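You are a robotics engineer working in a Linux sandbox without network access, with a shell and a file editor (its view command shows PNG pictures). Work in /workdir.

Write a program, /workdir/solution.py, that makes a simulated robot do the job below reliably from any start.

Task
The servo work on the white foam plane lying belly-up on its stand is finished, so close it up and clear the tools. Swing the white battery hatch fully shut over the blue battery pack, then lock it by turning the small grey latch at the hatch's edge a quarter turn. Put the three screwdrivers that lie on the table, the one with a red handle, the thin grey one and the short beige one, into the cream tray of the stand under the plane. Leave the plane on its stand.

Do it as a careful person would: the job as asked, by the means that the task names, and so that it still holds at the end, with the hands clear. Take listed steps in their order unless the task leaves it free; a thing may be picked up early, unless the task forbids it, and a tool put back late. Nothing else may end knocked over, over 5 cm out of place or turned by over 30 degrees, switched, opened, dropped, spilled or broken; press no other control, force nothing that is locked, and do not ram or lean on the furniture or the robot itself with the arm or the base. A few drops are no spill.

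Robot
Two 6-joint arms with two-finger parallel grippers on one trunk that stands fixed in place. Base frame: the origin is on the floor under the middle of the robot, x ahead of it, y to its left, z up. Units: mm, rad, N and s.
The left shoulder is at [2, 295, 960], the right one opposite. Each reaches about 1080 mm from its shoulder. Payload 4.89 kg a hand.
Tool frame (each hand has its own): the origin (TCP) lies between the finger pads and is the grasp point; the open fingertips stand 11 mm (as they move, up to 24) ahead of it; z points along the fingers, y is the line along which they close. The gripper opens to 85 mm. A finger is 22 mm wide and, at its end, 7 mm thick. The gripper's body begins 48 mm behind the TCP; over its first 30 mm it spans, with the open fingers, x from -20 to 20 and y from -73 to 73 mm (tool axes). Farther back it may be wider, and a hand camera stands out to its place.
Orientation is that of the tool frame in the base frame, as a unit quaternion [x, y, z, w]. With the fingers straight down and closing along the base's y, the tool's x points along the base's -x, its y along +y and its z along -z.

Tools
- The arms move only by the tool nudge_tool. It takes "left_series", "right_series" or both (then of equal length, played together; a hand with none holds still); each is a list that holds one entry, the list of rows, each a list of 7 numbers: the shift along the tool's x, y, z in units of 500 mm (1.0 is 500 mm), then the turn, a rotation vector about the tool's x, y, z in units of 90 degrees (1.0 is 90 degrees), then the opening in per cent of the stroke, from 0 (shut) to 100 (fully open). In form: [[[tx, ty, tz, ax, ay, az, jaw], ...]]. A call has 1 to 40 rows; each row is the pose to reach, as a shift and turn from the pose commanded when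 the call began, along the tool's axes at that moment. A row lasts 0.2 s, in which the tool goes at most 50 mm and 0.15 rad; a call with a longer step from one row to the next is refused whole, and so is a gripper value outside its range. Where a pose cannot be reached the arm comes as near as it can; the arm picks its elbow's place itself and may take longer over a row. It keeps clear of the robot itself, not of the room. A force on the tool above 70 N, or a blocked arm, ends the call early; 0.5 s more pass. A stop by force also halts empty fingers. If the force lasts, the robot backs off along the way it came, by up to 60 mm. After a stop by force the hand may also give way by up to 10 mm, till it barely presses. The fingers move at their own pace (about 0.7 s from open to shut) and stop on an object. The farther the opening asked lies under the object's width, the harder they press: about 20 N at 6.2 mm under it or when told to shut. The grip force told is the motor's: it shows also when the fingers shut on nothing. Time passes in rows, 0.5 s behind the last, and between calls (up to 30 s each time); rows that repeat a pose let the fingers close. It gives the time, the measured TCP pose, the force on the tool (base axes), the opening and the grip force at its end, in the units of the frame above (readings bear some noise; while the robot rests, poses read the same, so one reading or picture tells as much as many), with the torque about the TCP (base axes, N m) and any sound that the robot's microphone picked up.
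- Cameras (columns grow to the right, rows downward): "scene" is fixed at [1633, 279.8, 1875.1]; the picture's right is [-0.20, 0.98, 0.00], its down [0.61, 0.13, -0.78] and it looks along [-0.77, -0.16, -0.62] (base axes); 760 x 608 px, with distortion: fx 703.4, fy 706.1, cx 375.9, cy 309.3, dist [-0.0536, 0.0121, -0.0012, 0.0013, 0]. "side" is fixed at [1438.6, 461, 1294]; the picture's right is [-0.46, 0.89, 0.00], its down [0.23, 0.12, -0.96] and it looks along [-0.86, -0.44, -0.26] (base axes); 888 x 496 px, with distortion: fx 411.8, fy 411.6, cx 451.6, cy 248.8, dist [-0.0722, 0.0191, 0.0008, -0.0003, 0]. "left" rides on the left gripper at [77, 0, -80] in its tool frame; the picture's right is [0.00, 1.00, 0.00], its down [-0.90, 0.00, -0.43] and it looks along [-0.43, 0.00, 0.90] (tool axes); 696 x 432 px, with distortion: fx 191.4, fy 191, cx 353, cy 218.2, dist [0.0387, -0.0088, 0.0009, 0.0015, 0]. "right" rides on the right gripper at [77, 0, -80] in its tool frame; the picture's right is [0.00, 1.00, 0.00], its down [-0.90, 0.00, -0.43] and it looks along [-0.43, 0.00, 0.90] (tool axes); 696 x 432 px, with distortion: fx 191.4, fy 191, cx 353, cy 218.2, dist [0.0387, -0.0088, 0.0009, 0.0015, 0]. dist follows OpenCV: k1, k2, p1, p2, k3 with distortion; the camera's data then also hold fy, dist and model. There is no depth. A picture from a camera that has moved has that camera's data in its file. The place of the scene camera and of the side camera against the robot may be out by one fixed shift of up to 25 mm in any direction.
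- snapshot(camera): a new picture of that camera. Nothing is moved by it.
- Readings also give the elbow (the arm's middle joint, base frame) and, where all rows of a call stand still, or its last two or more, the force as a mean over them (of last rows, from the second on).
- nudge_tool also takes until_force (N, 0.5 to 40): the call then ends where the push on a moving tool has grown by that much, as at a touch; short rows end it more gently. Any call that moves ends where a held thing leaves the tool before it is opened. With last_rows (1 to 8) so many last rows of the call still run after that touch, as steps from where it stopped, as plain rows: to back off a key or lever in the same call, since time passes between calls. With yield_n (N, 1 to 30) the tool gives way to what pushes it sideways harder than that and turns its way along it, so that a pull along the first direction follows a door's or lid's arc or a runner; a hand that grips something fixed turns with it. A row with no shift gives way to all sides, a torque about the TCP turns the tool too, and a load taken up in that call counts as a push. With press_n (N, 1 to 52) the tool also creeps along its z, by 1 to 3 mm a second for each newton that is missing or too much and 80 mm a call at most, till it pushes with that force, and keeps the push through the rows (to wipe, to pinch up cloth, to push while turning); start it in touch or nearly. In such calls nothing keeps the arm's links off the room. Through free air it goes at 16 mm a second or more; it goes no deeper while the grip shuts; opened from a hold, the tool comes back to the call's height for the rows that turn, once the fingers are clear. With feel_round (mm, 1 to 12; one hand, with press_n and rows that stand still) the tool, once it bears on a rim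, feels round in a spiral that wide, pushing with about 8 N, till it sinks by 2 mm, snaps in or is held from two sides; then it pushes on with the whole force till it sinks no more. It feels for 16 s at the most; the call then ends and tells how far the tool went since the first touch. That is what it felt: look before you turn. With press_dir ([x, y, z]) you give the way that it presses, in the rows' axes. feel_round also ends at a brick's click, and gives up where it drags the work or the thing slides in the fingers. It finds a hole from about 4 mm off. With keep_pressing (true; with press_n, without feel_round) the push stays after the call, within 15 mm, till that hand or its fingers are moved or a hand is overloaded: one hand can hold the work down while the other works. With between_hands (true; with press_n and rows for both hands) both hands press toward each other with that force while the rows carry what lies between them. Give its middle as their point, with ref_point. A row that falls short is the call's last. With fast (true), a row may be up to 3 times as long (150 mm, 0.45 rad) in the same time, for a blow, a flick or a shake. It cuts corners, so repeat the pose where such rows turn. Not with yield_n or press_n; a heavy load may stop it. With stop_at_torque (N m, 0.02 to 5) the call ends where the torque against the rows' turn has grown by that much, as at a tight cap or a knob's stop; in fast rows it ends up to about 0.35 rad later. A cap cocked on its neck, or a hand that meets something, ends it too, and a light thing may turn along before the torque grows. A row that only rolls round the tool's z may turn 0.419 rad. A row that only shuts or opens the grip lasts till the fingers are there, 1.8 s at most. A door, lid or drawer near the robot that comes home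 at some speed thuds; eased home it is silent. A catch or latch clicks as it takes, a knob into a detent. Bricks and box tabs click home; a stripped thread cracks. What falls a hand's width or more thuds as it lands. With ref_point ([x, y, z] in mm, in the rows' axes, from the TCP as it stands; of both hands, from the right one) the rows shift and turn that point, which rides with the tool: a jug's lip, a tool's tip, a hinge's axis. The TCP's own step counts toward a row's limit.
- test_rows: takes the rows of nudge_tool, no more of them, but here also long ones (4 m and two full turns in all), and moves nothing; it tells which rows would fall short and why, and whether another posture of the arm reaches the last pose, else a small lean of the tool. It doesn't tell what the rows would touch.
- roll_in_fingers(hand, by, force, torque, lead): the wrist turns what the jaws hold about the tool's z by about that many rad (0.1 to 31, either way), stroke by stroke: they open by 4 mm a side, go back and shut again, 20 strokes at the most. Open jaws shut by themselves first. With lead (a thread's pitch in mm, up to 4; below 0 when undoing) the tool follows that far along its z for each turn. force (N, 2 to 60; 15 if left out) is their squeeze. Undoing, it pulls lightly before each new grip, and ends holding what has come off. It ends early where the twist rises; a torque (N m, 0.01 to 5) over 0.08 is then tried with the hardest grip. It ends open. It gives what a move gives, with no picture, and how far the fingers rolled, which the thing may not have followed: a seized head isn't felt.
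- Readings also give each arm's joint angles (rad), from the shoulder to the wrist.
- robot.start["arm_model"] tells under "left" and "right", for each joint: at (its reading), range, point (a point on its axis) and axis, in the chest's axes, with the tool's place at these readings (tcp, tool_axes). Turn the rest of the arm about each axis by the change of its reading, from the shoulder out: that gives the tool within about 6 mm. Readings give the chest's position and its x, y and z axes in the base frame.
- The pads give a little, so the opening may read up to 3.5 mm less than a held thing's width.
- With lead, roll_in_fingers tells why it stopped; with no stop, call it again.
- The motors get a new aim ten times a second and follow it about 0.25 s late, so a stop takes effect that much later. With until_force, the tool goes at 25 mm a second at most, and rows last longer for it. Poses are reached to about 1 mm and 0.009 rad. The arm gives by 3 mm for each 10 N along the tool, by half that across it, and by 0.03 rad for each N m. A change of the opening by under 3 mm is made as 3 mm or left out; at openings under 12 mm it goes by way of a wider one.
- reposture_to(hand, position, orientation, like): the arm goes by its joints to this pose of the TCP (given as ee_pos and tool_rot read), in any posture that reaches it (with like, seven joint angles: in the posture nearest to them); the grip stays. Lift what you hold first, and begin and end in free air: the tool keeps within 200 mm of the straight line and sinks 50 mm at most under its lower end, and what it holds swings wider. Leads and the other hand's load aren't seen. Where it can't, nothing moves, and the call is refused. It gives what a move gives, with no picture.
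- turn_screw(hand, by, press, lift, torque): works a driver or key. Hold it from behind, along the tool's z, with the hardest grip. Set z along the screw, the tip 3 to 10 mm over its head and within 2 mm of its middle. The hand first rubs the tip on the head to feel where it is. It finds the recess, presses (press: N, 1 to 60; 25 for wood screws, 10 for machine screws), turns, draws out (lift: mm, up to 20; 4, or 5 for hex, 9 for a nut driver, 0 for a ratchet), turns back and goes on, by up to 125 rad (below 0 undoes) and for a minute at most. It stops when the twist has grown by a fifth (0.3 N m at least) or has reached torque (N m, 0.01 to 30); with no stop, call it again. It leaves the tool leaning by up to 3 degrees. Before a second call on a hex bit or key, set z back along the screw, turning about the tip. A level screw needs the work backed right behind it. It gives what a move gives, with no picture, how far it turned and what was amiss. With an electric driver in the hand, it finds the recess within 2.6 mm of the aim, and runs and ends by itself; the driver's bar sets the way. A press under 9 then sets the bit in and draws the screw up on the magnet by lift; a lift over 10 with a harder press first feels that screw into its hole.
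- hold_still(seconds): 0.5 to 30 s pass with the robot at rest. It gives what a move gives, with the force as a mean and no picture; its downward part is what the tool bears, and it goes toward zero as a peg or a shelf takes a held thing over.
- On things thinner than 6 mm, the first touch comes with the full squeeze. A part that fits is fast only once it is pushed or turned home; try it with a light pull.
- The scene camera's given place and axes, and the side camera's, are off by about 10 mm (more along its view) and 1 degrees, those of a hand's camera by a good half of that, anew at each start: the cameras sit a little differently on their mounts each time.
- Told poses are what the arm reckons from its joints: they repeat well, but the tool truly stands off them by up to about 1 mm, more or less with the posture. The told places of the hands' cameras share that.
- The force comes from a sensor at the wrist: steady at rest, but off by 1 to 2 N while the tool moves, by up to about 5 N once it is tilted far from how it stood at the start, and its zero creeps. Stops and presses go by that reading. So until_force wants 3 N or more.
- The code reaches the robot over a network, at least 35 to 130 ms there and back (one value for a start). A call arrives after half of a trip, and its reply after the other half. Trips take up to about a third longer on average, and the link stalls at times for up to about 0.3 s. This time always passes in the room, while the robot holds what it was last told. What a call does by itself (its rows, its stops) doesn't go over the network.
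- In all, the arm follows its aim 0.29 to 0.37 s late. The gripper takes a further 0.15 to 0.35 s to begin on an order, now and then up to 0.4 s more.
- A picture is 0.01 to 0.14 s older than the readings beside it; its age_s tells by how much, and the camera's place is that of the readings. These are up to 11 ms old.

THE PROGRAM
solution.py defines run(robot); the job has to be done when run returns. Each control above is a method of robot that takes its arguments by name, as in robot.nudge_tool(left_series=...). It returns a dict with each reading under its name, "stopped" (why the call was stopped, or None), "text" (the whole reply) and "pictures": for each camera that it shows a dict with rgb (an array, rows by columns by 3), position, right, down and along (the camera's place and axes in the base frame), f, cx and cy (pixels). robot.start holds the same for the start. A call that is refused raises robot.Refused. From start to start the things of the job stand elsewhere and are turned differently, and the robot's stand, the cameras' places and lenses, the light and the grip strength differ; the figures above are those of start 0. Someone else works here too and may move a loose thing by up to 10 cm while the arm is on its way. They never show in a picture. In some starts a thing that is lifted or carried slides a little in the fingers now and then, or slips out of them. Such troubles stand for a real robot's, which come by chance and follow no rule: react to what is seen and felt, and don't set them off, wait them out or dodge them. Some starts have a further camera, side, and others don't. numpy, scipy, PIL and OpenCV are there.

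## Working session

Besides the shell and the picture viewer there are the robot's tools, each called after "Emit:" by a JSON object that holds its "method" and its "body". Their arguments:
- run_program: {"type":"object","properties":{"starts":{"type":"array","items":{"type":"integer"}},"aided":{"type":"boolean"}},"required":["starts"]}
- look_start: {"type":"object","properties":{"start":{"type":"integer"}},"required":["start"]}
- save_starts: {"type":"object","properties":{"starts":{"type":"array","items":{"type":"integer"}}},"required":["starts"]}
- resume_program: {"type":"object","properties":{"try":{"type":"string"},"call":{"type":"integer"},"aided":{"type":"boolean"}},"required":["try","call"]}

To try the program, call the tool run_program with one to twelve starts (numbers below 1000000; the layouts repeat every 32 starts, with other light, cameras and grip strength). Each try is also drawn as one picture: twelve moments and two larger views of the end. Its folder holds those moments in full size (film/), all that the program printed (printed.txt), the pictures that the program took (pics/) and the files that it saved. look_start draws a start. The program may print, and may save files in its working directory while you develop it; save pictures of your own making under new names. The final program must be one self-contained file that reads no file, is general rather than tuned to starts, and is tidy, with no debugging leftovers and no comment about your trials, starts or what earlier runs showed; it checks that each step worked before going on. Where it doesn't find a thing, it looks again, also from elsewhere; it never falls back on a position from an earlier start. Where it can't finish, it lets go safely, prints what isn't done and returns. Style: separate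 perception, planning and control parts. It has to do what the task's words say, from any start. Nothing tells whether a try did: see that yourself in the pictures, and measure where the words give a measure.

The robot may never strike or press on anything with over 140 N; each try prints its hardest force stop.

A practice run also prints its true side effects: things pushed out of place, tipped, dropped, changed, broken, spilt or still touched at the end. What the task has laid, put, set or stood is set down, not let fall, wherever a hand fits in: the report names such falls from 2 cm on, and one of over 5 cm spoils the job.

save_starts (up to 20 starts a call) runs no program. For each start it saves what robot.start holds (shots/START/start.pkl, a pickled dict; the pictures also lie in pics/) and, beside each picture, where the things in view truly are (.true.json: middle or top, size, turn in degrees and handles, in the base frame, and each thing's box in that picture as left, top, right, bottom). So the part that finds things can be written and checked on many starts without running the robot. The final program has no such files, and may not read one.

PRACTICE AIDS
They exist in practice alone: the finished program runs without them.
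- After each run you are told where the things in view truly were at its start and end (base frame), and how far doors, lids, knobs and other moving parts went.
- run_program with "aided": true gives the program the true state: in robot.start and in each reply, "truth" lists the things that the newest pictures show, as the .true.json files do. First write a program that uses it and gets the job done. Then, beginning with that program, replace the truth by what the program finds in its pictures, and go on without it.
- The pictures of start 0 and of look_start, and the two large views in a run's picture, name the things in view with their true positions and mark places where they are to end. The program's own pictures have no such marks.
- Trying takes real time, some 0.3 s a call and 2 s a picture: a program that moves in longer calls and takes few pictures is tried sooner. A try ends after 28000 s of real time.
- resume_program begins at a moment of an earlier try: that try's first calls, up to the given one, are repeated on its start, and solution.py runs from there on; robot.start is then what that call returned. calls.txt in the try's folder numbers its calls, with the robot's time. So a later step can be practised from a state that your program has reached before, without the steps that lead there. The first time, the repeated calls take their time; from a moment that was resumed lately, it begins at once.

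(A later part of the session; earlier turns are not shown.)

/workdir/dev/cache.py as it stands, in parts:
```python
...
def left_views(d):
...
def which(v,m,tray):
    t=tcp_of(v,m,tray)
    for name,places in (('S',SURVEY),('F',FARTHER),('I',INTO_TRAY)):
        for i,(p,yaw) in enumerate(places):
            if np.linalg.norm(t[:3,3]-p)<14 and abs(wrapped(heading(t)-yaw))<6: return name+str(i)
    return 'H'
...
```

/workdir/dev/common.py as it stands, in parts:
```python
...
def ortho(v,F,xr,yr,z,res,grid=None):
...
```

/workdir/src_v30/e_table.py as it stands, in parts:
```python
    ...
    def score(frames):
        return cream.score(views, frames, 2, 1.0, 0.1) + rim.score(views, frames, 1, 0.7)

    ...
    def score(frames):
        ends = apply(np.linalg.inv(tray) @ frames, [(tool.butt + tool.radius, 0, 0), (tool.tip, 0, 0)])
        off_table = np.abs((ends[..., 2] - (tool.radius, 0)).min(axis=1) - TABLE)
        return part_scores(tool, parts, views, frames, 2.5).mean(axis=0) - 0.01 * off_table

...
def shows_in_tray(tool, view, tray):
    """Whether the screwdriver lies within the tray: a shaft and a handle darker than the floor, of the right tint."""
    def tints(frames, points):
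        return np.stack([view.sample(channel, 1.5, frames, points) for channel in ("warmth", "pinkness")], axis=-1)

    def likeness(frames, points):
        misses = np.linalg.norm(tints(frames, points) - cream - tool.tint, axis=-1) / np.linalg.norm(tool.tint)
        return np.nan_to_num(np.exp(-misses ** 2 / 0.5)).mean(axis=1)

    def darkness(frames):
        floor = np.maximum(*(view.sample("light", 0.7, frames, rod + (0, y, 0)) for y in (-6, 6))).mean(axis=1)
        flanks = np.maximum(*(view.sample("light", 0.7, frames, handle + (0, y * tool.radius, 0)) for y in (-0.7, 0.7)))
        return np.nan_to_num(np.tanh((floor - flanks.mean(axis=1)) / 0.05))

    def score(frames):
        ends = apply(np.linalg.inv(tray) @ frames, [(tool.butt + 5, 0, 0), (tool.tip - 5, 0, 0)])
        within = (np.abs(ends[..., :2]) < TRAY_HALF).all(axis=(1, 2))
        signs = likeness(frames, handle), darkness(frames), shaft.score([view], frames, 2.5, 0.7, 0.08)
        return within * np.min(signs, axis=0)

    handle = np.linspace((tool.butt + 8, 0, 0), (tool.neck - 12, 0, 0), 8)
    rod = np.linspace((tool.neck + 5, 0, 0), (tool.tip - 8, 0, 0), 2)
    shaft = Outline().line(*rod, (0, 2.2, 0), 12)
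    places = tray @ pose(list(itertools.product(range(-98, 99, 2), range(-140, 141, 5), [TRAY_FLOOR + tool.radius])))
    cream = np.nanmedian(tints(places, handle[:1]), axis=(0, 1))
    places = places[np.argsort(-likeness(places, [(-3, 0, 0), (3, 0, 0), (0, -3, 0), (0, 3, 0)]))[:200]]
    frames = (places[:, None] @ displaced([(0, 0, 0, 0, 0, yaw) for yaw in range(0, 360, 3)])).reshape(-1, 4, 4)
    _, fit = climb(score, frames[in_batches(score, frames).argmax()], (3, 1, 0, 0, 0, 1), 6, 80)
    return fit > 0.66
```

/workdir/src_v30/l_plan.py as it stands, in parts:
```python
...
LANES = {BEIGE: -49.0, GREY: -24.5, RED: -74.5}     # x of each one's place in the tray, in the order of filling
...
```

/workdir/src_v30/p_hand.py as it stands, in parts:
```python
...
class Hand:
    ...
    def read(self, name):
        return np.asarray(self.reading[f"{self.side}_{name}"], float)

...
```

Emit:
{"method": "run_program", "body": {"starts": [5090,5156,5189,5255,5288,5354,5387,5453,5486,5552]}}

```text
start 5090: the program ran to its end; ended at 247 s after 109 calls; force stops 0; side effects: none; picture: runs/035_start5090/film.png
truly, at the start (base frame, mm): battery hatch middle [721.0, -140.0, 1166.0], turned to 80.0 degrees (shut 0.0, open 165.0); hatch latch middle [650.0, -86.0, 1131.0], turned to 90.0 degrees (shut 0.0, open 90.0); flat screwdriver middle [823.0, 315.0, 770.0], turned -37.0 degrees; parts tray middle [741.0, -72.0, 797.0], turned 168.0 degrees; fine screwdriver middle [716.0, 232.0, 768.0], turned 135.0 degrees; pocket screwdriver middle [640.0, 166.0, 766.0], turned 135.0 degrees; left main wheel middle [603.0, -210.0, 1194.0], turned to -0.2 degrees (shut 0.0, open 360.0); elevator link adjuster middle [246.0, -55.0, 1092.0],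 turned to 360.0 degrees (shut 0.0, open 1080.0); right main wheel middle [646.0, 38.0, 1200.0], turned to -0.2 degrees (shut 0.0, open 360.0); elevator middle [209.0, -11.0, 1068.0], turned to 3.0 degrees (shut 0.0, open 30.0); rudder link adjuster middle [255.0, 10.0, 1033.0], turned to -360.0 degrees (shut 0.0, open 1080.0); rudder middle [181.0, -3.0, 976.0], turned to -3.0 degrees (shut 0.0, open 35.0); foam trainer plane middle [589.0, -76.0, 1037.0], turned 170.0 degrees; battery strap middle [692.0, -115.0, 1086.0], its own corners [[696.0, -130.0, 1064.0], [680.0, -127.0, 1065.0], [688.0, -88.0, 1090.0], [704.0, -91.0, 1089.0]], 79% lying open; hook-and-loop tab middle [698.0, -79.0, 1087.0], turned 170.0 degrees
truly, at the end (base frame, mm): battery hatch middle [727.0, -100.0, 1121.0], turned to -0.0 degrees (shut 0.0, open 165.0); hatch latch middle [653.0, -90.0, 1131.0], turned to 0.5 degrees (shut 0.0, open 90.0); flat screwdriver middle [680.0, -1.0, 798.0], turned -102.0 degrees; parts tray middle [741.0, -72.0, 797.0], turned 168.0 degrees; fine screwdriver middle [729.0, -8.0, 797.0], turned -101.0 degrees; pocket screwdriver middle [706.0, 18.0, 795.0], turned -99.0 degrees; left main wheel middle [603.0, -210.0, 1193.0], turned to -0.1 degrees (shut 0.0, open 360.0); right main wheel middle [646.0, 38.0, 1200.0], turned to -0.1 degrees (shut 0.0, open 360.0); elevator trim slider middle [942.0, 111.0, 815.0], slid to 0.0 (shut -9.0, open 9.0); foam trainer plane middle [589.0, -76.0, 1037.0], turned 170.0 degrees; elevator stick middle [960.0, 80.0, 831.0], turned to -0.0 degrees (shut 0.0, open 25.0); servo tester knob middle [890.0, 390.0, 785.0], turned to -120.0 degrees (shut -120.0, open 120.0); servo horn middle [849.0, 424.0, 788.0], turned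 to -45.0 degrees (shut 0.0, open 60.0); transmitter power switch middle [984.0, 124.0, 814.0], slid to 11.0 (shut 0.0, open 11.0); servo tester middle [884.0, 396.0, 773.0], turned 135.0 degrees; aileron gimbal middle [960.0, 80.0, 802.0], turned to 0.0 degrees (shut 0.0, open 25.0)
truly, parts that move: battery hatch turns from 0 (shut) to 165 (open) degrees: 80 at the start, -0 to 80 on the way, -0 at the end; hatch latch turns from 0 (shut) to 90 (open) degrees: 90 at the start, 0.5 to 90 on the way, 0.5 at the end; left main wheel turns from 0 (shut) to 360 (open) degrees: -0.2 at the start, -0.2 to -0.1 on the way, -0.1 at the end; elevator link adjuster turns from 0 (shut) to 1080 (open) degrees: 360 at the start, 360 to 360 on the way, 360 at the end; right main wheel turns from 0 (shut) to 360 (open) degrees: -0.2 at the start, -0.2 to -0.1 on the way, -0.1 at the end; elevator turns from 0 (shut) to 30 (open) degrees: 3 at the start, 3 to 3.4 on the way, 3.4 at the end; rudder link adjuster turns from 0 (shut) to 1080 (open) degrees: -360 at the start, -360 to -360 on the way, -360 at the end; rudder turns from 0 (shut) to 35 (open) degrees: -3 at the start, -3 to -3 on the way, -3 at the end
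The hatch is shut and locked, and the three screwdrivers lie in the tray.

start 5156: the program ran to its end; ended at 276 s after 127 calls; force stops 0; side effects: none; picture: runs/035_start5156/film.png
truly, at the start (base frame, mm): battery hatch middle [721.0, -140.0, 1166.0], turned to 80.0 degrees (shut 0.0, open 165.0); hatch latch middle [650.0, -86.0, 1131.0], turned to 90.0 degrees (shut 0.0, open 90.0); flat screwdriver middle [871.0, 311.0, 770.0], turned -56.0 degrees; parts tray middle [741.0, -72.0, 797.0], turned 168.0 degrees; fine screwdriver middle [716.0, 232.0, 768.0], turned 135.0 degrees; pocket screwdriver middle [640.0, 166.0, 766.0], turned 135.0 degrees; elevator link adjuster middle [246.0, -55.0, 1092.0], turned to 360.0 degrees (shut 0.0, open 1080.0); right main wheel middle [646.0, 38.0, 1200.0], turned to -0.2 degrees (shut 0.0, open 360.0); elevator middle [209.0, -11.0, 1068.0], turned to 3.0 degrees (shut 0.0, open 30.0); rudder middle [181.0, -3.0, 976.0], turned to -3.0 degrees (shut 0.0, open 35.0); left main wheel middle [603.0, -210.0, 1194.0], turned to -0.2 degrees (shut 0.0, open 360.0)
truly, at the end (base frame, mm): battery hatch middle [727.0, -100.0, 1121.0], turned to -0.0 degrees (shut 0.0, open 165.0); hatch latch middle [653.0, -90.0, 1131.0], turned to 0.4 degrees (shut 0.0, open 90.0); flat screwdriver middle [676.0, -1.0, 798.0], turned -101.0 degrees; parts tray middle [739.0, -71.0, 797.0], turned 169.0 degrees; fine screwdriver middle [724.0, -7.0, 797.0], turned 78.0 degrees; pocket screwdriver middle [709.0, 18.0, 795.0], turned -105.0 degrees; left main wheel middle [603.0, -211.0, 1193.0], turned to -0.1 degrees (shut 0.0, open 360.0); right main wheel middle [646.0, 38.0, 1200.0], turned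 to -0.1 degrees (shut 0.0, open 360.0); elevator trim slider middle [942.0, 111.0, 815.0], slid to 0.0 (shut -9.0, open 9.0); foam trainer plane middle [589.0, -76.0, 1037.0], turned 170.0 degrees; elevator stick middle [960.0, 80.0, 831.0], turned to -0.0 degrees (shut 0.0, open 25.0); battery pack middle [695.0, -108.0, 1074.0], turned 170.0 degrees; servo tester knob middle [890.0, 390.0, 785.0], turned to -120.0 degrees (shut -120.0, open 120.0); servo horn middle [849.0, 424.0, 788.0], turned to -45.0 degrees (shut 0.0, open 60.0); transmitter power switch middle [984.0, 124.0, 814.0], slid to 11.0 (shut 0.0, open 11.0); battery strap middle [692.0, -115.0, 1085.0], its own corners [[697.0, -130.0, 1064.0], [681.0, -127.0, 1065.0], [689.0, -88.0, 1090.0], [704.0, -91.0, 1089.0]], 78% lying open
truly, parts that move: battery hatch turns from 0 (shut) to 165 (open) degrees: 80 at the start, -0 to 80 on the way, -0 at the end; hatch latch turns from 0 (shut) to 90 (open) degrees: 90 at the start, 0.4 to 90 on the way, 0.4 at the end; elevator link adjuster turns from 0 (shut) to 1080 (open) degrees: 360 at the start, 360 to 360 on the way, 360 at the end; right main wheel turns from 0 (shut) to 360 (open) degrees: -0.2 at the start, -0.2 to -0.1 on the way, -0.1 at the end; elevator turns from 0 (shut) to 30 (open) degrees: 3 at the start, 3 to 3.4 on the way, 3.4 at the end; rudder turns from 0 (shut) to 35 (open) degrees: -3 at the start, -3 to -3 on the way, -3 at the end; left main wheel turns from 0 (shut) to 360 (open) degrees: -0.2 at the start, -0.2 to -0.1 on the way, -0.1 at the end; nose wheel turns from 0 (shut) to 360 (open) degrees: -0.2 at the start, -0.2 to -0.1 on the way, -0.1 at the end
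The hatch is shut and locked, and the three screwdrivers lie in the tray.

start 5189: the program ran to its end; ended at 275 s after 131 calls; force stops 0; side effects: none; picture: runs/035_start5189/film.png
truly, at the start (base frame, mm): battery hatch middle [721.0, -140.0, 1166.0], turned to 80.0 degrees (shut 0.0, open 165.0); hatch latch middle [650.0, -86.0, 1131.0], turned to 90.0 degrees (shut 0.0, open 90.0); flat screwdriver middle [839.0, 259.0, 770.0], turned -8.0 degrees; parts tray middle [741.0, -72.0, 797.0], turned 168.0 degrees; fine screwdriver middle [716.0, 232.0, 768.0], turned 135.0 degrees; pocket screwdriver middle [640.0, 166.0, 766.0], turned 135.0 degrees; elevator link adjuster middle [246.0, -55.0, 1092.0], turned to 360.0 degrees (shut 0.0, open 1080.0); elevator middle [209.0, -11.0, 1068.0], turned to 3.0 degrees (shut 0.0, open 30.0); right main wheel middle [646.0, 38.0, 1200.0], turned to -0.2 degrees (shut 0.0, open 360.0); rudder link adjuster middle [255.0, 10.0, 1033.0], turned to -360.0 degrees (shut 0.0, open 1080.0)
truly, at the end (base frame, mm): battery hatch middle [727.0, -100.0, 1121.0], turned to -0.0 degrees (shut 0.0, open 165.0); hatch latch middle [653.0, -90.0, 1131.0], turned to 0.5 degrees (shut 0.0, open 90.0); flat screwdriver middle [676.0, -1.0, 798.0], turned -101.0 degrees; parts tray middle [740.0, -71.0, 797.0], turned 169.0 degrees; fine screwdriver middle [726.0, -8.0, 797.0], turned -101.0 degrees; pocket screwdriver middle [707.0, 14.0, 795.0], turned -103.0 degrees; left main wheel middle [603.0, -211.0, 1193.0], turned to -0.1 degrees (shut 0.0, open 360.0); right main wheel middle [646.0, 38.0, 1200.0], turned to -0.1 degrees (shut 0.0, open 360.0); elevator trim slider middle [942.0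, 111.0, 815.0], slid to 0.0 (shut -9.0, open 9.0); foam trainer plane middle [589.0, -76.0, 1037.0], turned 170.0 degrees; elevator stick middle [960.0, 80.0, 831.0], turned to -0.0 degrees (shut 0.0, open 25.0); servo tester knob middle [890.0, 390.0, 785.0], turned to -120.0 degrees (shut -120.0, open 120.0); servo horn middle [849.0, 424.0, 788.0], turned to -45.0 degrees (shut 0.0, open 60.0); transmitter power switch middle [984.0, 124.0, 814.0], slid to 11.0 (shut 0.0, open 11.0); servo tester middle [884.0, 396.0, 773.0], turned 135.0 degrees; aileron gimbal middle [960.0, 80.0, 802.0], turned to 0.0 degrees (shut 0.0, open 25.0)
truly, parts that move: battery hatch turns from 0 (shut) to 165 (open) degrees: 80 at the start, -0 to 80 on the way, -0 at the end; hatch latch turns from 0 (shut) to 90 (open) degrees: 90 at the start, 0.5 to 90 on the way, 0.5 at the end; elevator link adjuster turns from 0 (shut) to 1080 (open) degrees: 360 at the start, 360 to 360 on the way, 360 at the end; elevator turns from 0 (shut) to 30 (open) degrees: 3 at the start, 3 to 3.4 on the way, 3.4 at the end; right main wheel turns from 0 (shut) to 360 (open) degrees: -0.2 at the start, -0.2 to -0.1 on the way, -0.1 at the end; rudder link adjuster turns from 0 (shut) to 1080 (open) degrees: -360 at the start, -360 to -360 on the way, -360 at the end; left main wheel turns from 0 (shut) to 360 (open) degrees: -0.2 at the start, -0.2 to -0.1 on the way, -0.1 at the end; nose wheel turns from 0 (shut) to 360 (open) degrees: -0.2 at the start, -0.2 to -0.1 on the way, -0.1 at the end
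Not done: putting the thin grey screwdriver into the tray: it was not found

start 5255: the program ran to its end; ended at 267 s after 127 calls; force stops 0; side effects: none; picture: runs/035_start5255/film.png
truly, at the start (base frame, mm): battery hatch middle [686.0, -105.0, 1166.0], turned to 80.0 degrees (shut 0.0, open 165.0); hatch latch middle [615.0, -51.0, 1131.0], turned to 90.0 degrees (shut 0.0, open 90.0); flat screwdriver middle [774.0, 302.0, 770.0], turned -12.0 degrees; parts tray middle [705.0, -36.0, 797.0], turned 168.0 degrees; fine screwdriver middle [681.0, 267.0, 768.0], turned 135.0 degrees; pocket screwdriver middle [605.0, 202.0, 766.0], turned 135.0 degrees; left main wheel middle [567.0, -175.0, 1194.0], turned to -0.2 degrees (shut 0.0, open 360.0); elevator link adjuster middle [211.0, -20.0, 1092.0], turned to 360.0 degrees (shut 0.0, open 1080.0); right main wheel middle [611.0, 73.0, 1200.0], turned to -0.2 degrees (shut 0.0, open 360.0); elevator middle [173.0, 25.0, 1068.0], turned to 3.0 degrees (shut 0.0, open 30.0); foam trainer plane middle [554.0, -41.0, 1037.0], turned 170.0 degrees; battery strap middle [656.0, -80.0, 1086.0], its own corners [[661.0, -94.0, 1064.0], [645.0, -92.0, 1065.0], [653.0, -53.0, 1090.0], [669.0, -56.0, 1089.0]], 79% lying open; battery pack middle [659.0, -72.0, 1074.0], turned 170.0 degrees; battery lead middle [732.0, -85.0, 1089.0]; rudder middle [146.0, 33.0, 976.0], turned to -3.0 degrees (shut 0.0, open 35.0)
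truly, at the end (base frame, mm): battery hatch middle [691.0, -65.0, 1121.0], turned to -0.0 degrees (shut 0.0, open 165.0); hatch latch middle [617.0, -54.0, 1131.0], turned to 0.2 degrees (shut 0.0, open 90.0); flat screwdriver middle [640.0, 36.0, 798.0], turned -101.0 degrees; parts tray middle [703.0, -35.0, 797.0], turned 169.0 degrees; fine screwdriver middle [690.0, 29.0, 797.0], turned -101.0 degrees; pocket screwdriver middle [673.0, 52.0, 795.0], turned -104.0 degrees; left main wheel middle [567.0, -175.0, 1193.0], turned to -0.1 degrees (shut 0.0, open 360.0); right main wheel middle [611.0, 73.0, 1200.0], turned to -0.1 degrees (shut 0.0, open 360.0); elevator trim slider middle [907.0, 146.0, 815.0], slid to 0.0 (shut -9.0, open 9.0); foam trainer plane middle [554.0, -41.0, 1037.0], turned 170.0 degrees; elevator stick middle [925.0, 115.0, 831.0], turned to -0.0 degrees (shut 0.0, open 25.0); battery pack middle [659.0, -72.0, 1074.0], turned 170.0 degrees; servo tester knob middle [855.0, 425.0, 785.0], turned to -120.0 degrees (shut -120.0, open 120.0); servo horn middle [813.0, 459.0, 788.0], turned to -45.0 degrees (shut 0.0, open 60.0); transmitter power switch middle [949.0, 159.0, 814.0], slid to 11.0 (shut 0.0, open 11.0); battery strap middle [656.0, -80.0, 1085.0], its own corners [[661.0, -94.0, 1064.0], [645.0, -92.0, 1065.0], [653.0, -53.0, 1090.0], [669.0, -56.0, 1089.0]], 79% lying open
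truly, parts that move: battery hatch turns from 0 (shut) to 165 (open) degrees: 80 at the start, -0 to 80 on the way, -0 at the end; hatch latch turns from 0 (shut) to 90 (open) degrees: 90 at the start, 0.2 to 90 on the way, 0.2 at the end; left main wheel turns from 0 (shut) to 360 (open) degrees: -0.2 at the start, -0.2 to -0.1 on the way, -0.1 at the end; elevator link adjuster turns from 0 (shut) to 1080 (open) degrees: 360 at the start, 360 to 360 on the way, 360 at the end; right main wheel turns from 0 (shut) to 360 (open) degrees: -0.2 at the start, -0.2 to -0.1 on the way, -0.1 at the end; elevator turns from 0 (shut) to 30 (open) degrees: 3 at the start, 3 to 3.4 on the way, 3.4 at the end; rudder turns from 0 (shut) to 35 (open) degrees: -3 at the start, -3 to -3 on the way, -3 at the end; nose wheel turns from 0 (shut) to 360 (open) degrees: -0.2 at the start, -0.2 to -0.1 on the way, -0.1 at the end
The hatch is shut and locked, and the three screwdrivers lie in the tray.

start 5288: the program ran to its end; ended at 247 s after 108 calls; force stops 0; side effects: none; picture: runs/035_start5288/film.png
truly, at the start (base frame, mm): battery hatch middle [686.0, -105.0, 1166.0], turned to 80.0 degrees (shut 0.0, open 165.0); hatch latch middle [615.0, -51.0, 1131.0], turned to 90.0 degrees (shut 0.0, open 90.0); flat screwdriver middle [717.0, 370.0, 770.0], turned 170.0 degrees; parts tray middle [705.0, -36.0, 797.0], turned 168.0 degrees; fine screwdriver middle [681.0, 267.0, 768.0], turned 135.0 degrees; pocket screwdriver middle [605.0, 202.0, 766.0], turned 135.0 degrees; right main wheel middle [611.0, 73.0, 1200.0], turned to -0.2 degrees (shut 0.0, open 360.0); elevator link adjuster middle [211.0, -20.0, 1092.0], turned to 360.0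 degrees (shut 0.0, open 1080.0); elevator middle [173.0, 25.0, 1068.0], turned to 3.0 degrees (shut 0.0, open 30.0); rudder link adjuster middle [219.0, 45.0, 1033.0], turned to -360.0 degrees (shut 0.0, open 1080.0)
truly, at the end (base frame, mm): battery hatch middle [691.0, -65.0, 1121.0], turned to -0.0 degrees (shut 0.0, open 165.0); hatch latch middle [617.0, -54.0, 1131.0], turned to 0.3 degrees (shut 0.0, open 90.0); flat screwdriver middle [644.0, 34.0, 798.0], turned -100.0 degrees; parts tray middle [705.0, -36.0, 797.0], turned 168.0 degrees; fine screwdriver middle [692.0, 28.0, 797.0], turned -102.0 degrees; pocket screwdriver middle [670.0, 60.0, 795.0], turned -102.0 degrees; left main wheel middle [567.0, -175.0, 1193.0], turned to -0.1 degrees (shut 0.0, open 360.0); right main wheel middle [610.0, 73.0, 1200.0], turned to -0.1 degrees (shut 0.0, open 360.0); elevator trim slider middle [907.0, 146.0, 815.0], slid to 0.0 (shut -9.0, open 9.0); foam trainer plane middle [553.0, -41.0, 1037.0], turned 170.0 degrees; elevator stick middle [925.0, 115.0, 831.0], turned to -0.0 degrees (shut 0.0, open 25.0); servo tester knob middle [855.0, 425.0, 785.0], turned to -120.0 degrees (shut -120.0, open 120.0); servo horn middle [813.0, 459.0, 788.0], turned to -45.0 degrees (shut 0.0, open 60.0); transmitter power switch middle [949.0, 160.0, 814.0], slid to 11.0 (shut 0.0, open 11.0); servo tester middle [849.0, 431.0, 773.0], turned 135.0 degrees; aileron gimbal middle [925.0, 115.0, 802.0], turned to 0.0 degrees (shut 0.0, open 25.0)
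truly, parts that move: battery hatch turns from 0 (shut) to 165 (open) degrees: 80 at the start, -0 to 80 on the way, -0 at the end; hatch latch turns from 0 (shut) to 90 (open) degrees: 90 at the start, 0.3 to 90 on the way, 0.3 at the end; right main wheel turns from 0 (shut) to 360 (open) degrees: -0.2 at the start, -0.2 to -0.1 on the way, -0.1 at the end; elevator link adjuster turns from 0 (shut) to 1080 (open) degrees: 360 at the start, 360 to 360 on the way, 360 at the end; elevator turns from 0 (shut) to 30 (open) degrees: 3 at the start, 3 to 3.4 on the way, 3.4 at the end; rudder link adjuster turns from 0 (shut) to 1080 (open) degrees: -360 at the start, -360 to -360 on the way, -360 at the end; left main wheel turns from 0 (shut) to 360 (open) degrees: -0.2 at the start, -0.2 to -0.1 on the way, -0.1 at the end; nose wheel turns from 0 (shut) to 360 (open) degrees: -0.2 at the start, -0.2 to -0.1 on the way, -0.1 at the end
The hatch is shut and locked, and the three screwdrivers lie in the tray.

start 5354: the program ran to its end; ended at 234 s after 109 calls; force stops 0; side effects: none; picture: runs/035_start5354/film.png
truly, at the start (base frame, mm): battery hatch middle [686.0, -105.0, 1166.0], turned to 80.0 degrees (shut 0.0, open 165.0); hatch latch middle [615.0, -51.0, 1131.0], turned to 90.0 degrees (shut 0.0, open 90.0); flat screwdriver middle [740.0, 365.0, 770.0], turned 3.0 degrees; parts tray middle [705.0, -36.0, 797.0], turned 168.0 degrees; fine screwdriver middle [681.0, 267.0, 768.0], turned 135.0 degrees; pocket screwdriver middle [605.0, 202.0, 766.0], turned 135.0 degrees; left main wheel middle [567.0, -175.0, 1194.0], turned to -0.2 degrees (shut 0.0, open 360.0); right main wheel middle [611.0, 73.0, 1200.0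], turned to -0.2 degrees (shut 0.0, open 360.0); elevator link adjuster middle [211.0, -20.0, 1092.0], turned to 360.0 degrees (shut 0.0, open 1080.0); rudder link adjuster middle [219.0, 45.0, 1033.0], turned to -360.0 degrees (shut 0.0, open 1080.0); elevator middle [173.0, 25.0, 1068.0], turned to 3.0 degrees (shut 0.0, open 30.0); foam trainer plane middle [554.0, -41.0, 1037.0], turned 170.0 degrees; battery strap middle [656.0, -80.0, 1086.0], its own corners [[661.0, -94.0, 1064.0], [645.0, -92.0, 1065.0], [653.0, -53.0, 1090.0], [669.0, -56.0, 1089.0]], 79% lying open; rudder middle [146.0, 33.0, 976.0], turned to -3.0 degrees (shut 0.0, open 35.0); battery pack middle [659.0, -72.0, 1074.0], turned 170.0 degrees
truly, at the end (base frame, mm): battery hatch middle [691.0, -65.0, 1121.0], turned to -0.0 degrees (shut 0.0, open 165.0); hatch latch middle [618.0, -55.0, 1131.0], turned to 0.5 degrees (shut 0.0, open 90.0); flat screwdriver middle [644.0, 35.0, 798.0], turned -101.0 degrees; parts tray middle [705.0, -35.0, 797.0], turned 169.0 degrees; fine screwdriver middle [692.0, 28.0, 797.0], turned -101.0 degrees; pocket screwdriver middle [677.0, 59.0, 795.0], turned -104.0 degrees; left main wheel middle [568.0, -175.0, 1193.0], turned to -0.1 degrees (shut 0.0, open 360.0); right main wheel middle [611.0, 73.0, 1200.0], turned to -0.1 degrees (shut 0.0, open 360.0); elevator trim slider middle [907.0, 146.0, 815.0], slid to 0.0 (shut -9.0, open 9.0); foam trainer plane middle [554.0, -41.0, 1037.0], turned 170.0 degrees; elevator stick middle [925.0, 115.0, 831.0], turned to -0.0 degrees (shut 0.0, open 25.0); servo tester knob middle [855.0, 425.0, 785.0], turned to -120.0 degrees (shut -120.0, open 120.0); servo horn middle [813.0, 459.0, 788.0], turned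 to -45.0 degrees (shut 0.0, open 60.0); transmitter power switch middle [949.0, 160.0, 814.0], slid to 11.0 (shut 0.0, open 11.0); servo tester middle [849.0, 431.0, 773.0], turned 135.0 degrees; aileron gimbal middle [925.0, 115.0, 802.0], turned to 0.0 degrees (shut 0.0, open 25.0)
truly, parts that move: battery hatch turns from 0 (shut) to 165 (open) degrees: 80 at the start, -0 to 80 on the way, -0 at the end; hatch latch turns from 0 (shut) to 90 (open) degrees: 90 at the start, 0.5 to 90 on the way, 0.5 at the end; left main wheel turns from 0 (shut) to 360 (open) degrees: -0.2 at the start, -0.2 to -0.1 on the way, -0.1 at the end; right main wheel turns from 0 (shut) to 360 (open) degrees: -0.2 at the start, -0.2 to -0.1 on the way, -0.1 at the end; elevator link adjuster turns from 0 (shut) to 1080 (open) degrees: 360 at the start, 360 to 360 on the way, 360 at the end; rudder link adjuster turns from 0 (shut) to 1080 (open) degrees: -360 at the start, -360 to -360 on the way, -360 at the end; elevator turns from 0 (shut) to 30 (open) degrees: 3 at the start, 3 to 3.4 on the way, 3.4 at the end; rudder turns from 0 (shut) to 35 (open) degrees: -3 at the start, -3 to -3 on the way, -3 at the end
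The hatch is shut and locked, and the three screwdrivers lie in the tray.

start 5387: the program ran to its end; ended at 278 s after 126 calls; force stops 0; side effects: none; picture: runs/035_start5387/film.png
truly, at the start (base frame, mm): battery hatch middle [721.0, -140.0, 1166.0], turned to 80.0 degrees (shut 0.0, open 165.0); hatch latch middle [650.0, -86.0, 1131.0], turned to 90.0 degrees (shut 0.0, open 90.0); flat screwdriver middle [820.0, 279.0, 770.0], turned -55.0 degrees; parts tray middle [741.0, -72.0, 797.0], turned 168.0 degrees; fine screwdriver middle [716.0, 232.0, 768.0], turned 135.0 degrees; pocket screwdriver middle [640.0, 166.0, 766.0], turned 135.0 degrees; elevator link adjuster middle [246.0, -55.0, 1092.0], turned to 360.0 degrees (shut 0.0, open 1080.0); left main wheel middle [603.0, -210.0, 1194.0], turned to -0.2 degrees (shut 0.0, open 360.0); elevator middle [209.0, -11.0, 1068.0], turned to 3.0 degrees (shut 0.0, open 30.0); rudder link adjuster middle [255.0, 10.0, 1033.0], turned to -360.0 degrees (shut 0.0, open 1080.0); right main wheel middle [646.0, 38.0, 1200.0], turned to -0.2 degrees (shut 0.0, open 360.0); foam trainer plane middle [589.0, -76.0, 1037.0], turned 170.0 degrees; rudder middle [181.0, -3.0, 976.0], turned to -3.0 degrees (shut 0.0, open 35.0); battery strap middle [692.0, -115.0, 1086.0], its own corners [[696.0, -130.0, 1064.0], [680.0, -127.0, 1065.0], [688.0, -88.0, 1090.0], [704.0, -91.0, 1089.0]], 79% lying open; battery pack middle [694.0, -108.0, 1074.0], turned 170.0 degrees
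truly, at the end (base frame, mm): battery hatch middle [726.0, -100.0, 1121.0], turned to -0.0 degrees (shut 0.0, open 165.0); hatch latch middle [652.0, -90.0, 1131.0], turned to 0.2 degrees (shut 0.0, open 90.0); flat screwdriver middle [681.0, -2.0, 798.0], turned -101.0 degrees; parts tray middle [741.0, -72.0, 797.0], turned 168.0 degrees; fine screwdriver middle [729.0, -8.0, 797.0], turned -102.0 degrees; pocket screwdriver middle [708.0, 16.0, 795.0], turned -100.0 degrees; left main wheel middle [603.0, -210.0, 1193.0], turned to -0.1 degrees (shut 0.0, open 360.0); right main wheel middle [646.0, 38.0, 1200.0], turned to -0.1 degrees (shut 0.0, open 360.0); elevator trim slider middle [942.0, 111.0, 815.0], slid to 0.0 (shut -9.0, open 9.0); foam trainer plane middle [589.0, -76.0, 1037.0], turned 170.0 degrees; elevator stick middle [960.0, 80.0, 831.0], turned to -0.0 degrees (shut 0.0, open 25.0); servo tester knob middle [890.0, 390.0, 785.0], turned to -120.0 degrees (shut -120.0, open 120.0); servo horn middle [849.0, 424.0, 788.0], turned to -45.0 degrees (shut 0.0, open 60.0); transmitter power switch middle [984.0, 124.0, 814.0], slid to 11.0 (shut 0.0, open 11.0); servo tester middle [884.0, 396.0, 773.0], turned 135.0 degrees; aileron gimbal middle [960.0, 80.0, 802.0], turned to 0.0 degrees (shut 0.0, open 25.0)
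truly, parts that move: battery hatch turns from 0 (shut) to 165 (open) degrees: 80 at the start, -0 to 80 on the way, -0 at the end; hatch latch turns from 0 (shut) to 90 (open) degrees: 90 at the start, 0.2 to 90 on the way, 0.2 at the end; elevator link adjuster turns from 0 (shut) to 1080 (open) degrees: 360 at the start, 360 to 360 on the way, 360 at the end; left main wheel turns from 0 (shut) to 360 (open) degrees: -0.2 at the start, -0.2 to -0.1 on the way, -0.1 at the end; elevator turns from 0 (shut) to 30 (open) degrees: 3 at the start, 3 to 3.4 on the way, 3.4 at the end; rudder link adjuster turns from 0 (shut) to 1080 (open) degrees: -360 at the start, -360 to -360 on the way, -360 at the end; right main wheel turns from 0 (shut) to 360 (open) degrees: -0.2 at the start, -0.2 to -0.1 on the way, -0.1 at the end; rudder turns from 0 (shut) to 35 (open) degrees: -3 at the start, -3 to -3 on the way, -3 at the end
The hatch is shut and locked, and the three screwdrivers lie in the tray.

start 5453: the program ran to its end; ended at 244 s after 109 calls; force stops 0; side effects: none; picture: runs/035_start5453/film.png
truly, at the start (base frame, mm): battery hatch middle [721.0, -140.0, 1166.0], turned to 80.0 degrees (shut 0.0, open 165.0); hatch latch middle [650.0, -86.0, 1131.0], turned to 90.0 degrees (shut 0.0, open 90.0); flat screwdriver middle [933.0, 307.0, 770.0], turned -137.0 degrees; parts tray middle [741.0, -72.0, 797.0], turned 168.0 degrees; fine screwdriver middle [716.0, 232.0, 768.0], turned 135.0 degrees; pocket screwdriver middle [640.0, 166.0, 766.0], turned 135.0 degrees; right main wheel middle [646.0, 38.0, 1200.0], turned to -0.2 degrees (shut 0.0, open 360.0); elevator link adjuster middle [246.0, -55.0, 1092.0], turned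 to 360.0 degrees (shut 0.0, open 1080.0); elevator middle [209.0, -11.0, 1068.0], turned to 3.0 degrees (shut 0.0, open 30.0); rudder middle [181.0, -3.0, 976.0], turned to -3.0 degrees (shut 0.0, open 35.0)
truly, at the end (base frame, mm): battery hatch middle [726.0, -100.0, 1121.0], turned to -0.0 degrees (shut 0.0, open 165.0); hatch latch middle [652.0, -90.0, 1131.0], turned to 0.2 degrees (shut 0.0, open 90.0); flat screwdriver middle [678.0, -2.0, 798.0], turned -100.0 degrees; parts tray middle [739.0, -71.0, 797.0], turned 169.0 degrees; fine screwdriver middle [728.0, -8.0, 797.0], turned -101.0 degrees; pocket screwdriver middle [713.0, 17.0, 795.0], turned -98.0 degrees; left main wheel middle [603.0, -211.0, 1193.0], turned to -0.1 degrees (shut 0.0, open 360.0); right main wheel middle [646.0, 38.0, 1200.0], turned to -0.1 degrees (shut 0.0, open 360.0); elevator trim slider middle [942.0, 111.0, 815.0], slid to 0.0 (shut -9.0, open 9.0); foam trainer plane middle [589.0, -76.0, 1037.0], turned 170.0 degrees; elevator stick middle [960.0, 80.0, 831.0], turned to -0.0 degrees (shut 0.0, open 25.0); servo tester knob middle [890.0, 390.0, 785.0], turned to -120.0 degrees (shut -120.0, open 120.0); servo horn middle [849.0, 424.0, 788.0], turned to -45.0 degrees (shut 0.0, open 60.0); transmitter power switch middle [984.0, 124.0, 814.0], slid to 11.0 (shut 0.0, open 11.0); servo tester middle [884.0, 396.0, 773.0], turned 135.0 degrees; aileron gimbal middle [960.0, 80.0, 802.0], turned to 0.0 degrees (shut 0.0, open 25.0)
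truly, parts that move: battery hatch turns from 0 (shut) to 165 (open) degrees: 80 at the start, -0 to 80 on the way, -0 at the end; hatch latch turns from 0 (shut) to 90 (open) degrees: 90 at the start, 0.2 to 90 on the way, 0.2 at the end; right main wheel turns from 0 (shut) to 360 (open) degrees: -0.2 at the start, -0.2 to -0.1 on the way, -0.1 at the end; elevator link adjuster turns from 0 (shut) to 1080 (open) degrees: 360 at the start, 360 to 360 on the way, 360 at the end; elevator turns from 0 (shut) to 30 (open) degrees: 3 at the start, 3 to 3.4 on the way, 3.4 at the end; rudder turns from 0 (shut) to 35 (open) degrees: -3 at the start, -3 to -3 on the way, -3 at the end; left main wheel turns from 0 (shut) to 360 (open) degrees: -0.2 at the start, -0.2 to -0.1 on the way, -0.1 at the end; nose wheel turns from 0 (shut) to 360 (open) degrees: -0.2 at the start, -0.2 to -0.1 on the way, -0.1 at the end
The hatch is shut and locked, and the three screwdrivers lie in the tray.

start 5486: the program ran to its end; ended at 241 s after 108 calls; force stops 0; side effects: none; picture: runs/035_start5486/film.png
truly, at the start (base frame, mm): battery hatch middle [686.0, -105.0, 1166.0], turned to 80.0 degrees (shut 0.0, open 165.0); hatch latch middle [615.0, -51.0, 1131.0], turned to 90.0 degrees (shut 0.0, open 90.0); flat screwdriver middle [754.0, 426.0, 770.0], turned -28.0 degrees; parts tray middle [705.0, -36.0, 797.0], turned 168.0 degrees; fine screwdriver middle [681.0, 267.0, 768.0], turned 135.0 degrees; pocket screwdriver middle [605.0, 202.0, 766.0], turned 135.0 degrees; right main wheel middle [611.0, 73.0, 1200.0], turned to -0.2 degrees (shut 0.0, open 360.0); elevator link adjuster middle [211.0, -20.0, 1092.0], turned to 360.0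 degrees (shut 0.0, open 1080.0); elevator middle [173.0, 25.0, 1068.0], turned to 3.0 degrees (shut 0.0, open 30.0); rudder link adjuster middle [219.0, 45.0, 1033.0], turned to -360.0 degrees (shut 0.0, open 1080.0); left main wheel middle [567.0, -175.0, 1194.0], turned to -0.2 degrees (shut 0.0, open 360.0)
truly, at the end (base frame, mm): battery hatch middle [691.0, -65.0, 1121.0], turned to -0.0 degrees (shut 0.0, open 165.0); hatch latch middle [617.0, -54.0, 1131.0], turned to 0.2 degrees (shut 0.0, open 90.0); flat screwdriver middle [644.0, 33.0, 798.0], turned -102.0 degrees; parts tray middle [705.0, -36.0, 797.0], turned 168.0 degrees; fine screwdriver middle [694.0, 26.0, 797.0], turned -102.0 degrees; pocket screwdriver middle [673.0, 59.0, 795.0], turned -102.0 degrees; left main wheel middle [568.0, -175.0, 1193.0], turned to -0.1 degrees (shut 0.0, open 360.0); right main wheel middle [611.0, 73.0, 1200.0], turned to -0.1 degrees (shut 0.0, open 360.0); elevator trim slider middle [907.0, 146.0, 815.0], slid to 0.0 (shut -9.0, open 9.0); foam trainer plane middle [554.0, -41.0, 1037.0], turned 170.0 degrees; elevator stick middle [925.0, 115.0, 831.0], turned to -0.0 degrees (shut 0.0, open 25.0); servo tester knob middle [855.0, 425.0, 785.0], turned to -120.0 degrees (shut -120.0, open 120.0); servo horn middle [813.0, 459.0, 788.0], turned to -45.0 degrees (shut 0.0, open 60.0); transmitter power switch middle [949.0, 159.0, 814.0], slid to 11.0 (shut 0.0, open 11.0); servo tester middle [849.0, 431.0, 773.0], turned 135.0 degrees; aileron gimbal middle [925.0, 115.0, 802.0], turned to 0.0 degrees (shut 0.0, open 25.0)
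truly, parts that move: battery hatch turns from 0 (shut) to 165 (open) degrees: 80 at the start, -0 to 80 on the way, -0 at the end; hatch latch turns from 0 (shut) to 90 (open) degrees: 90 at the start, 0.2 to 90 on the way, 0.2 at the end; right main wheel turns from 0 (shut) to 360 (open) degrees: -0.2 at the start, -0.2 to -0.1 on the way, -0.1 at the end; elevator link adjuster turns from 0 (shut) to 1080 (open) degrees: 360 at the start, 360 to 360 on the way, 360 at the end; elevator turns from 0 (shut) to 30 (open) degrees: 3 at the start, 3 to 3.4 on the way, 3.4 at the end; rudder link adjuster turns from 0 (shut) to 1080 (open) degrees: -360 at the start, -360 to -360 on the way, -360 at the end; left main wheel turns from 0 (shut) to 360 (open) degrees: -0.2 at the start, -0.2 to -0.1 on the way, -0.1 at the end; nose wheel turns from 0 (shut) to 360 (open) degrees: -0.2 at the start, -0.2 to -0.1 on the way, -0.1 at the end
The hatch is shut and locked, and the three screwdrivers lie in the tray.

start 5552: the program ran to its end; ended at 244 s after 108 calls; force stops 0; side effects: none; picture: runs/035_start5552/film.png
truly, at the start (base frame, mm): battery hatch middle [721.0, -140.0, 1166.0], turned to 80.0 degrees (shut 0.0, open 165.0); hatch latch middle [650.0, -86.0, 1131.0], turned to 90.0 degrees (shut 0.0, open 90.0); flat screwdriver middle [833.0, 347.0, 770.0], turned 152.0 degrees; parts tray middle [741.0, -72.0, 797.0], turned 168.0 degrees; fine screwdriver middle [716.0, 232.0, 768.0], turned 135.0 degrees; pocket screwdriver middle [640.0, 166.0, 766.0], turned 135.0 degrees; left main wheel middle [603.0, -210.0, 1194.0], turned to -0.2 degrees (shut 0.0, open 360.0); elevator link adjuster middle [246.0, -55.0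, 1092.0], turned to 360.0 degrees (shut 0.0, open 1080.0); right main wheel middle [646.0, 38.0, 1200.0], turned to -0.2 degrees (shut 0.0, open 360.0); elevator middle [209.0, -11.0, 1068.0], turned to 3.0 degrees (shut 0.0, open 30.0); rudder link adjuster middle [255.0, 10.0, 1033.0], turned to -360.0 degrees (shut 0.0, open 1080.0); rudder middle [181.0, -3.0, 976.0], turned to -3.0 degrees (shut 0.0, open 35.0); foam trainer plane middle [589.0, -76.0, 1037.0], turned 170.0 degrees; battery strap middle [692.0, -115.0, 1086.0], its own corners [[696.0, -130.0, 1064.0], [680.0, -127.0, 1065.0], [688.0, -88.0, 1090.0], [704.0, -91.0, 1089.0]], 79% lying open
truly, at the end (base frame, mm): battery hatch middle [727.0, -100.0, 1121.0], turned to -0.0 degrees (shut 0.0, open 165.0); hatch latch middle [653.0, -90.0, 1131.0], turned to 0.4 degrees (shut 0.0, open 90.0); flat screwdriver middle [685.0, -3.0, 798.0], turned -102.0 degrees; parts tray middle [740.0, -71.0, 797.0], turned 169.0 degrees; fine screwdriver middle [732.0, -10.0, 797.0], turned -100.0 degrees; pocket screwdriver middle [713.0, 17.0, 795.0], turned -100.0 degrees; left main wheel middle [603.0, -211.0, 1193.0], turned to -0.1 degrees (shut 0.0, open 360.0); right main wheel middle [646.0, 38.0, 1200.0], turned to -0.1 degrees (shut 0.0, open 360.0); elevator trim slider middle [942.0, 111.0, 815.0], slid to 0.0 (shut -9.0, open 9.0); foam trainer plane middle [589.0, -76.0, 1037.0], turned 170.0 degrees; elevator stick middle [960.0, 80.0, 831.0], turned to -0.0 degrees (shut 0.0, open 25.0); servo tester knob middle [890.0, 390.0, 785.0], turned to -120.0 degrees (shut -120.0, open 120.0); servo horn middle [849.0, 424.0, 788.0], turned to -45.0 degrees (shut 0.0, open 60.0); transmitter power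 switch middle [984.0, 124.0, 814.0], slid to 11.0 (shut 0.0, open 11.0); servo tester middle [884.0, 396.0, 773.0], turned 135.0 degrees; aileron gimbal middle [960.0, 80.0, 802.0], turned to 0.0 degrees (shut 0.0, open 25.0)
truly, parts that move: battery hatch turns from 0 (shut) to 165 (open) degrees: 80 at the start, -0 to 80 on the way, -0 at the end; hatch latch turns from 0 (shut) to 90 (open) degrees: 90 at the start, 0.4 to 90 on the way, 0.4 at the end; left main wheel turns from 0 (shut) to 360 (open) degrees: -0.2 at the start, -0.2 to -0.1 on the way, -0.1 at the end; elevator link adjuster turns from 0 (shut) to 1080 (open) degrees: 360 at the start, 360 to 360 on the way, 360 at the end; right main wheel turns from 0 (shut) to 360 (open) degrees: -0.2 at the start, -0.2 to -0.1 on the way, -0.1 at the end; elevator turns from 0 (shut) to 30 (open) degrees: 3 at the start, 3 to 3.4 on the way, 3.4 at the end; rudder link adjuster turns from 0 (shut) to 1080 (open) degrees: -360 at the start, -360 to -360 on the way, -360 at the end; rudder turns from 0 (shut) to 35 (open) degrees: -3 at the start, -3 to -3 on the way, -3 at the end
The hatch is shut and locked, and the three screwdrivers lie in the tray.
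```

```bash
cd /workdir && cat dev/cache.py; cat dev/traystat2.py | head -60
```

```text
"""Caches, per run, the left camera's mount and the tray."""
import os; os.environ['OMP_NUM_THREADS']='1'
exec(open('/workdir/dev/common.py').read())
cv2.setNumThreads(1)
def left_views(d):
    f='/workdir/out/cache_'+os.path.basename(d.rstrip('/'))+'.pkl'
    P=loadrun(d,'left'); ks=sorted(P)[1:]
    if len(ks)<4: return None,None,None
    if not os.path.exists(f):
        m,_=find_mount([P[k] for k in ks[:4]],85.)
        tray,ft=find_tray([hand_view(P[k],m,85.) for k in ks[:4]],truth_of(int(d.rstrip('/').split('start')[1]))['tray'],(12,12,10))
        pickle.dump((m,tray),open(f,'wb'))
    m,tray=pickle.load(open(f,'rb'))
    return {k:hand_view(P[k],m,85.) for k in ks},m,tray
def tcp_of(v,m,tray): return np.linalg.inv(tray)@v.pose@np.linalg.inv(m)
def which(v,m,tray):
    t=tcp_of(v,m,tray)
    for name,places in (('S',SURVEY),('F',FARTHER),('I',INTO_TRAY)):
        for i,(p,yaw) in enumerate(places):
            if np.linalg.norm(t[:3,3]-p)<14 and abs(wrapped(heading(t)-yaw))<6: return name+str(i)
    return 'H'
def _one(d):
    V,m,tray=left_views(d)
    return d,V and ' '.join(which(v,m,tray) for v in V.values())
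if __name__=='__main__':
    from multiprocessing import Pool
    ds=sorted(sum([glob.glob(a) for a in sys.argv[1:]],[]))
    with Pool(2) as p:
        for r in p.imap(_one,ds): print(*r)
exec(open('/workdir/dev/cache.py').read().split("def _one")[0])
from multiprocessing import Pool
src=open('/workdir/src/e_table.py').read(); src=src[src.index('def shows_in_tray'):]
src=src.replace('_, fit = climb','F, fit = climb').replace('return fit > 0.63','return fit,likeness(F[None],handle)[0],darkness(F[None])[0],shaft.score([view],F[None],2,0.7,0.12)[0]')
VAR={'old':src,
 'full08':src.replace('shaft.score([view], frames, 2, 0.7, 0.12)','shaft.score([view], frames, 2, 0.7, 0.08)').replace('/ 0.08))','/ 0.05))'),
 'gm':src.replace('np.min(signs, axis=0)','np.cbrt(np.prod(np.maximum(signs, 0), axis=0))'),
 'wide':src.replace('shaft.score([view], frames, 2, 0.7, 0.12)','shaft.score([view], frames, 2.5, 0.7, 0.08)').replace('(0, 1.8, 0)','(0, 2.2, 0)').replace('/ 0.08))','/ 0.05))').replace('/ 0.7)).mean','/ 0.5)).mean')}
FN={}
for k,s in VAR.items(): exec(s); FN[k]=shows_in_tray
def one(d):
    V,m,tray=left_views(d)
    if not V or '616' in d: return []
    out=[]; n=0; last=None
    for j,(k,v) in enumerate(V.items()):
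        w=which(v,m,tray); n+=(w=='I0' and last=='H'); last=w
        inside=[0,1,2][:n] if '2190' not in d else [1,2][:n]
        if w[0]=='I' or j==3:
            for i,t in enumerate(LANES): out.append((d[9:]+':%d'%k,i,i in inside,inside[-1:]==[i],{a:f(t,v,tray) for a,f in FN.items()}))
    return out
if __name__=='__main__':
    ds=sorted(sum([glob.glob(a) for a in sys.argv[1:]],[]))
    with Pool(2) as p: R=sum(p.map(one,ds,1),[])
    pickle.dump(R,open('/tmp/traystat2.pkl','wb'))
    for i in range(3):
        for a in VAR:
            pos=sorted((round(r[4][a][0],2),r[0]) for r in R if r[1]==i and r[3]); neg=sorted((round(r[4][a][0],2),r[0]) for r in R if r[1]==i and not r[2])
            print(i,a,len(pos),pos[:4],'\n      neg',len(neg),neg[-4:])
```

```bash
cd /workdir && cat > dev/miss5189.py <<'E'
exec(open('/workdir/dev/cache.py').read().split("def _one")[0])
src=open('/workdir/src/e_table.py').read(); src=src[src.index('def shows_in_tray'):]
src=src.replace('_, fit = climb','F, fit = climb').replace('return fit > 0.66','return fit,likeness(F[None],handle)[0],darkness(F[None])[0],shaft.score([view],F[None],2.5,0.7,0.08)[0],(np.linalg.inv(tray)@F)[:3,3],np.nanmean(tints(F[None],handle)[0],axis=0)-cream')
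exec(src)
d=sys.argv[1]
V,m,T=left_views(d); ims=[]
for k,v in V.items():
    w=which(v,m,T); print(k,w)
    if w[0]=='I':
        for t in LANES: print('    ',t.name,*[np.round(x,2) for x in shows_in_tray(t,v,T)])
        ims.append(ortho(v,T,(-120,30),(-60,170),-17,0.5))
cv2.imwrite('out/miss.png',np.hstack(ims[:6]))
E
python3 dev/miss5189.py runs/035_start5189
```

```text
54 S0
57 S1
59 S2
61 S3
64 H
84 I0
     short beige screwdriver 0.93 0.93 0.98 0.94 [-54.53  93.03 -18.5 ] [0.06 0.05]
     thin grey screwdriver 0.31 0.31 0.67 0.36 [ 23.3  -54.26 -16.7 ] [-0.    0.02]
     red screwdriver 0.18 0.18 0.98 0.25 [-49.51  99.93 -15.  ] [0.06 0.06]
87 H
105 I0
     short beige screwdriver 0.88 0.88 1.0 0.98 [-23.32  85.95 -18.5 ] [0.06 0.04]
     thin grey screwdriver 0.29 0.53 0.32 0.29 [ 21.43  61.4  -16.7 ] [-0.01  0.02]
     red screwdriver 0.18 0.18 0.83 0.24 [-57.81 100.66 -15.  ] [0.12 0.01]
107 I1
     short beige screwdriver 0.93 0.93 1.0 0.94 [-30.    91.39 -18.5 ] [0.04 0.04]
     thin grey screwdriver 0.49 0.49 1.0 0.49 [-67.79 139.73 -16.7 ] [-0.03  0.01]
     red screwdriver 0.19 0.19 1.0 0.25 [-52.15  99.49 -15.  ] [0.1  0.05]
110 S3
112 S2
114 S1
116 S0
119 F0
121 F1
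123 F2
125 F3
128 I0
     short beige screwdriver 0.84 0.84 1.0 0.86 [-31.36 101.51 -18.5 ] [0.04 0.03]
     thin grey screwdriver 0.5 0.5 0.99 0.5 [-76.69 140.75 -16.7 ] [-0.05  0.02]
     red screwdriver 0.18 0.18 0.99 0.24 [-54.71  99.59 -15.  ] [0.09 0.05]
130 I1
     short beige screwdriver 0.87 0.87 0.99 0.88 [-48.25  91.08 -18.5 ] [0.06 0.04]
     thin grey screwdriver 0.63 0.63 0.98 0.75 [-23.58 111.91 -16.7 ] [-0.01  0.05]
     red screwdriver 0.18 0.18 1.0 0.26 [-52.88 100.51 -15.  ] [0.07 0.05]
134 H
152 I0
     short beige screwdriver 0.96 0.96 1.0 0.96 [-55.68  95.5  -18.5 ] [0.06 0.05]
     thin grey screwdriver 0.84 0.84 1.0 0.88 [-25.51 102.04 -16.7 ] [-0.02  0.05]
     red screwdriver 0.96 0.96 1.0 0.97 [-74.19  98.88 -15.  ] [0.71 0.92]
154 S3
156 S2
158 S1
160 S0
```

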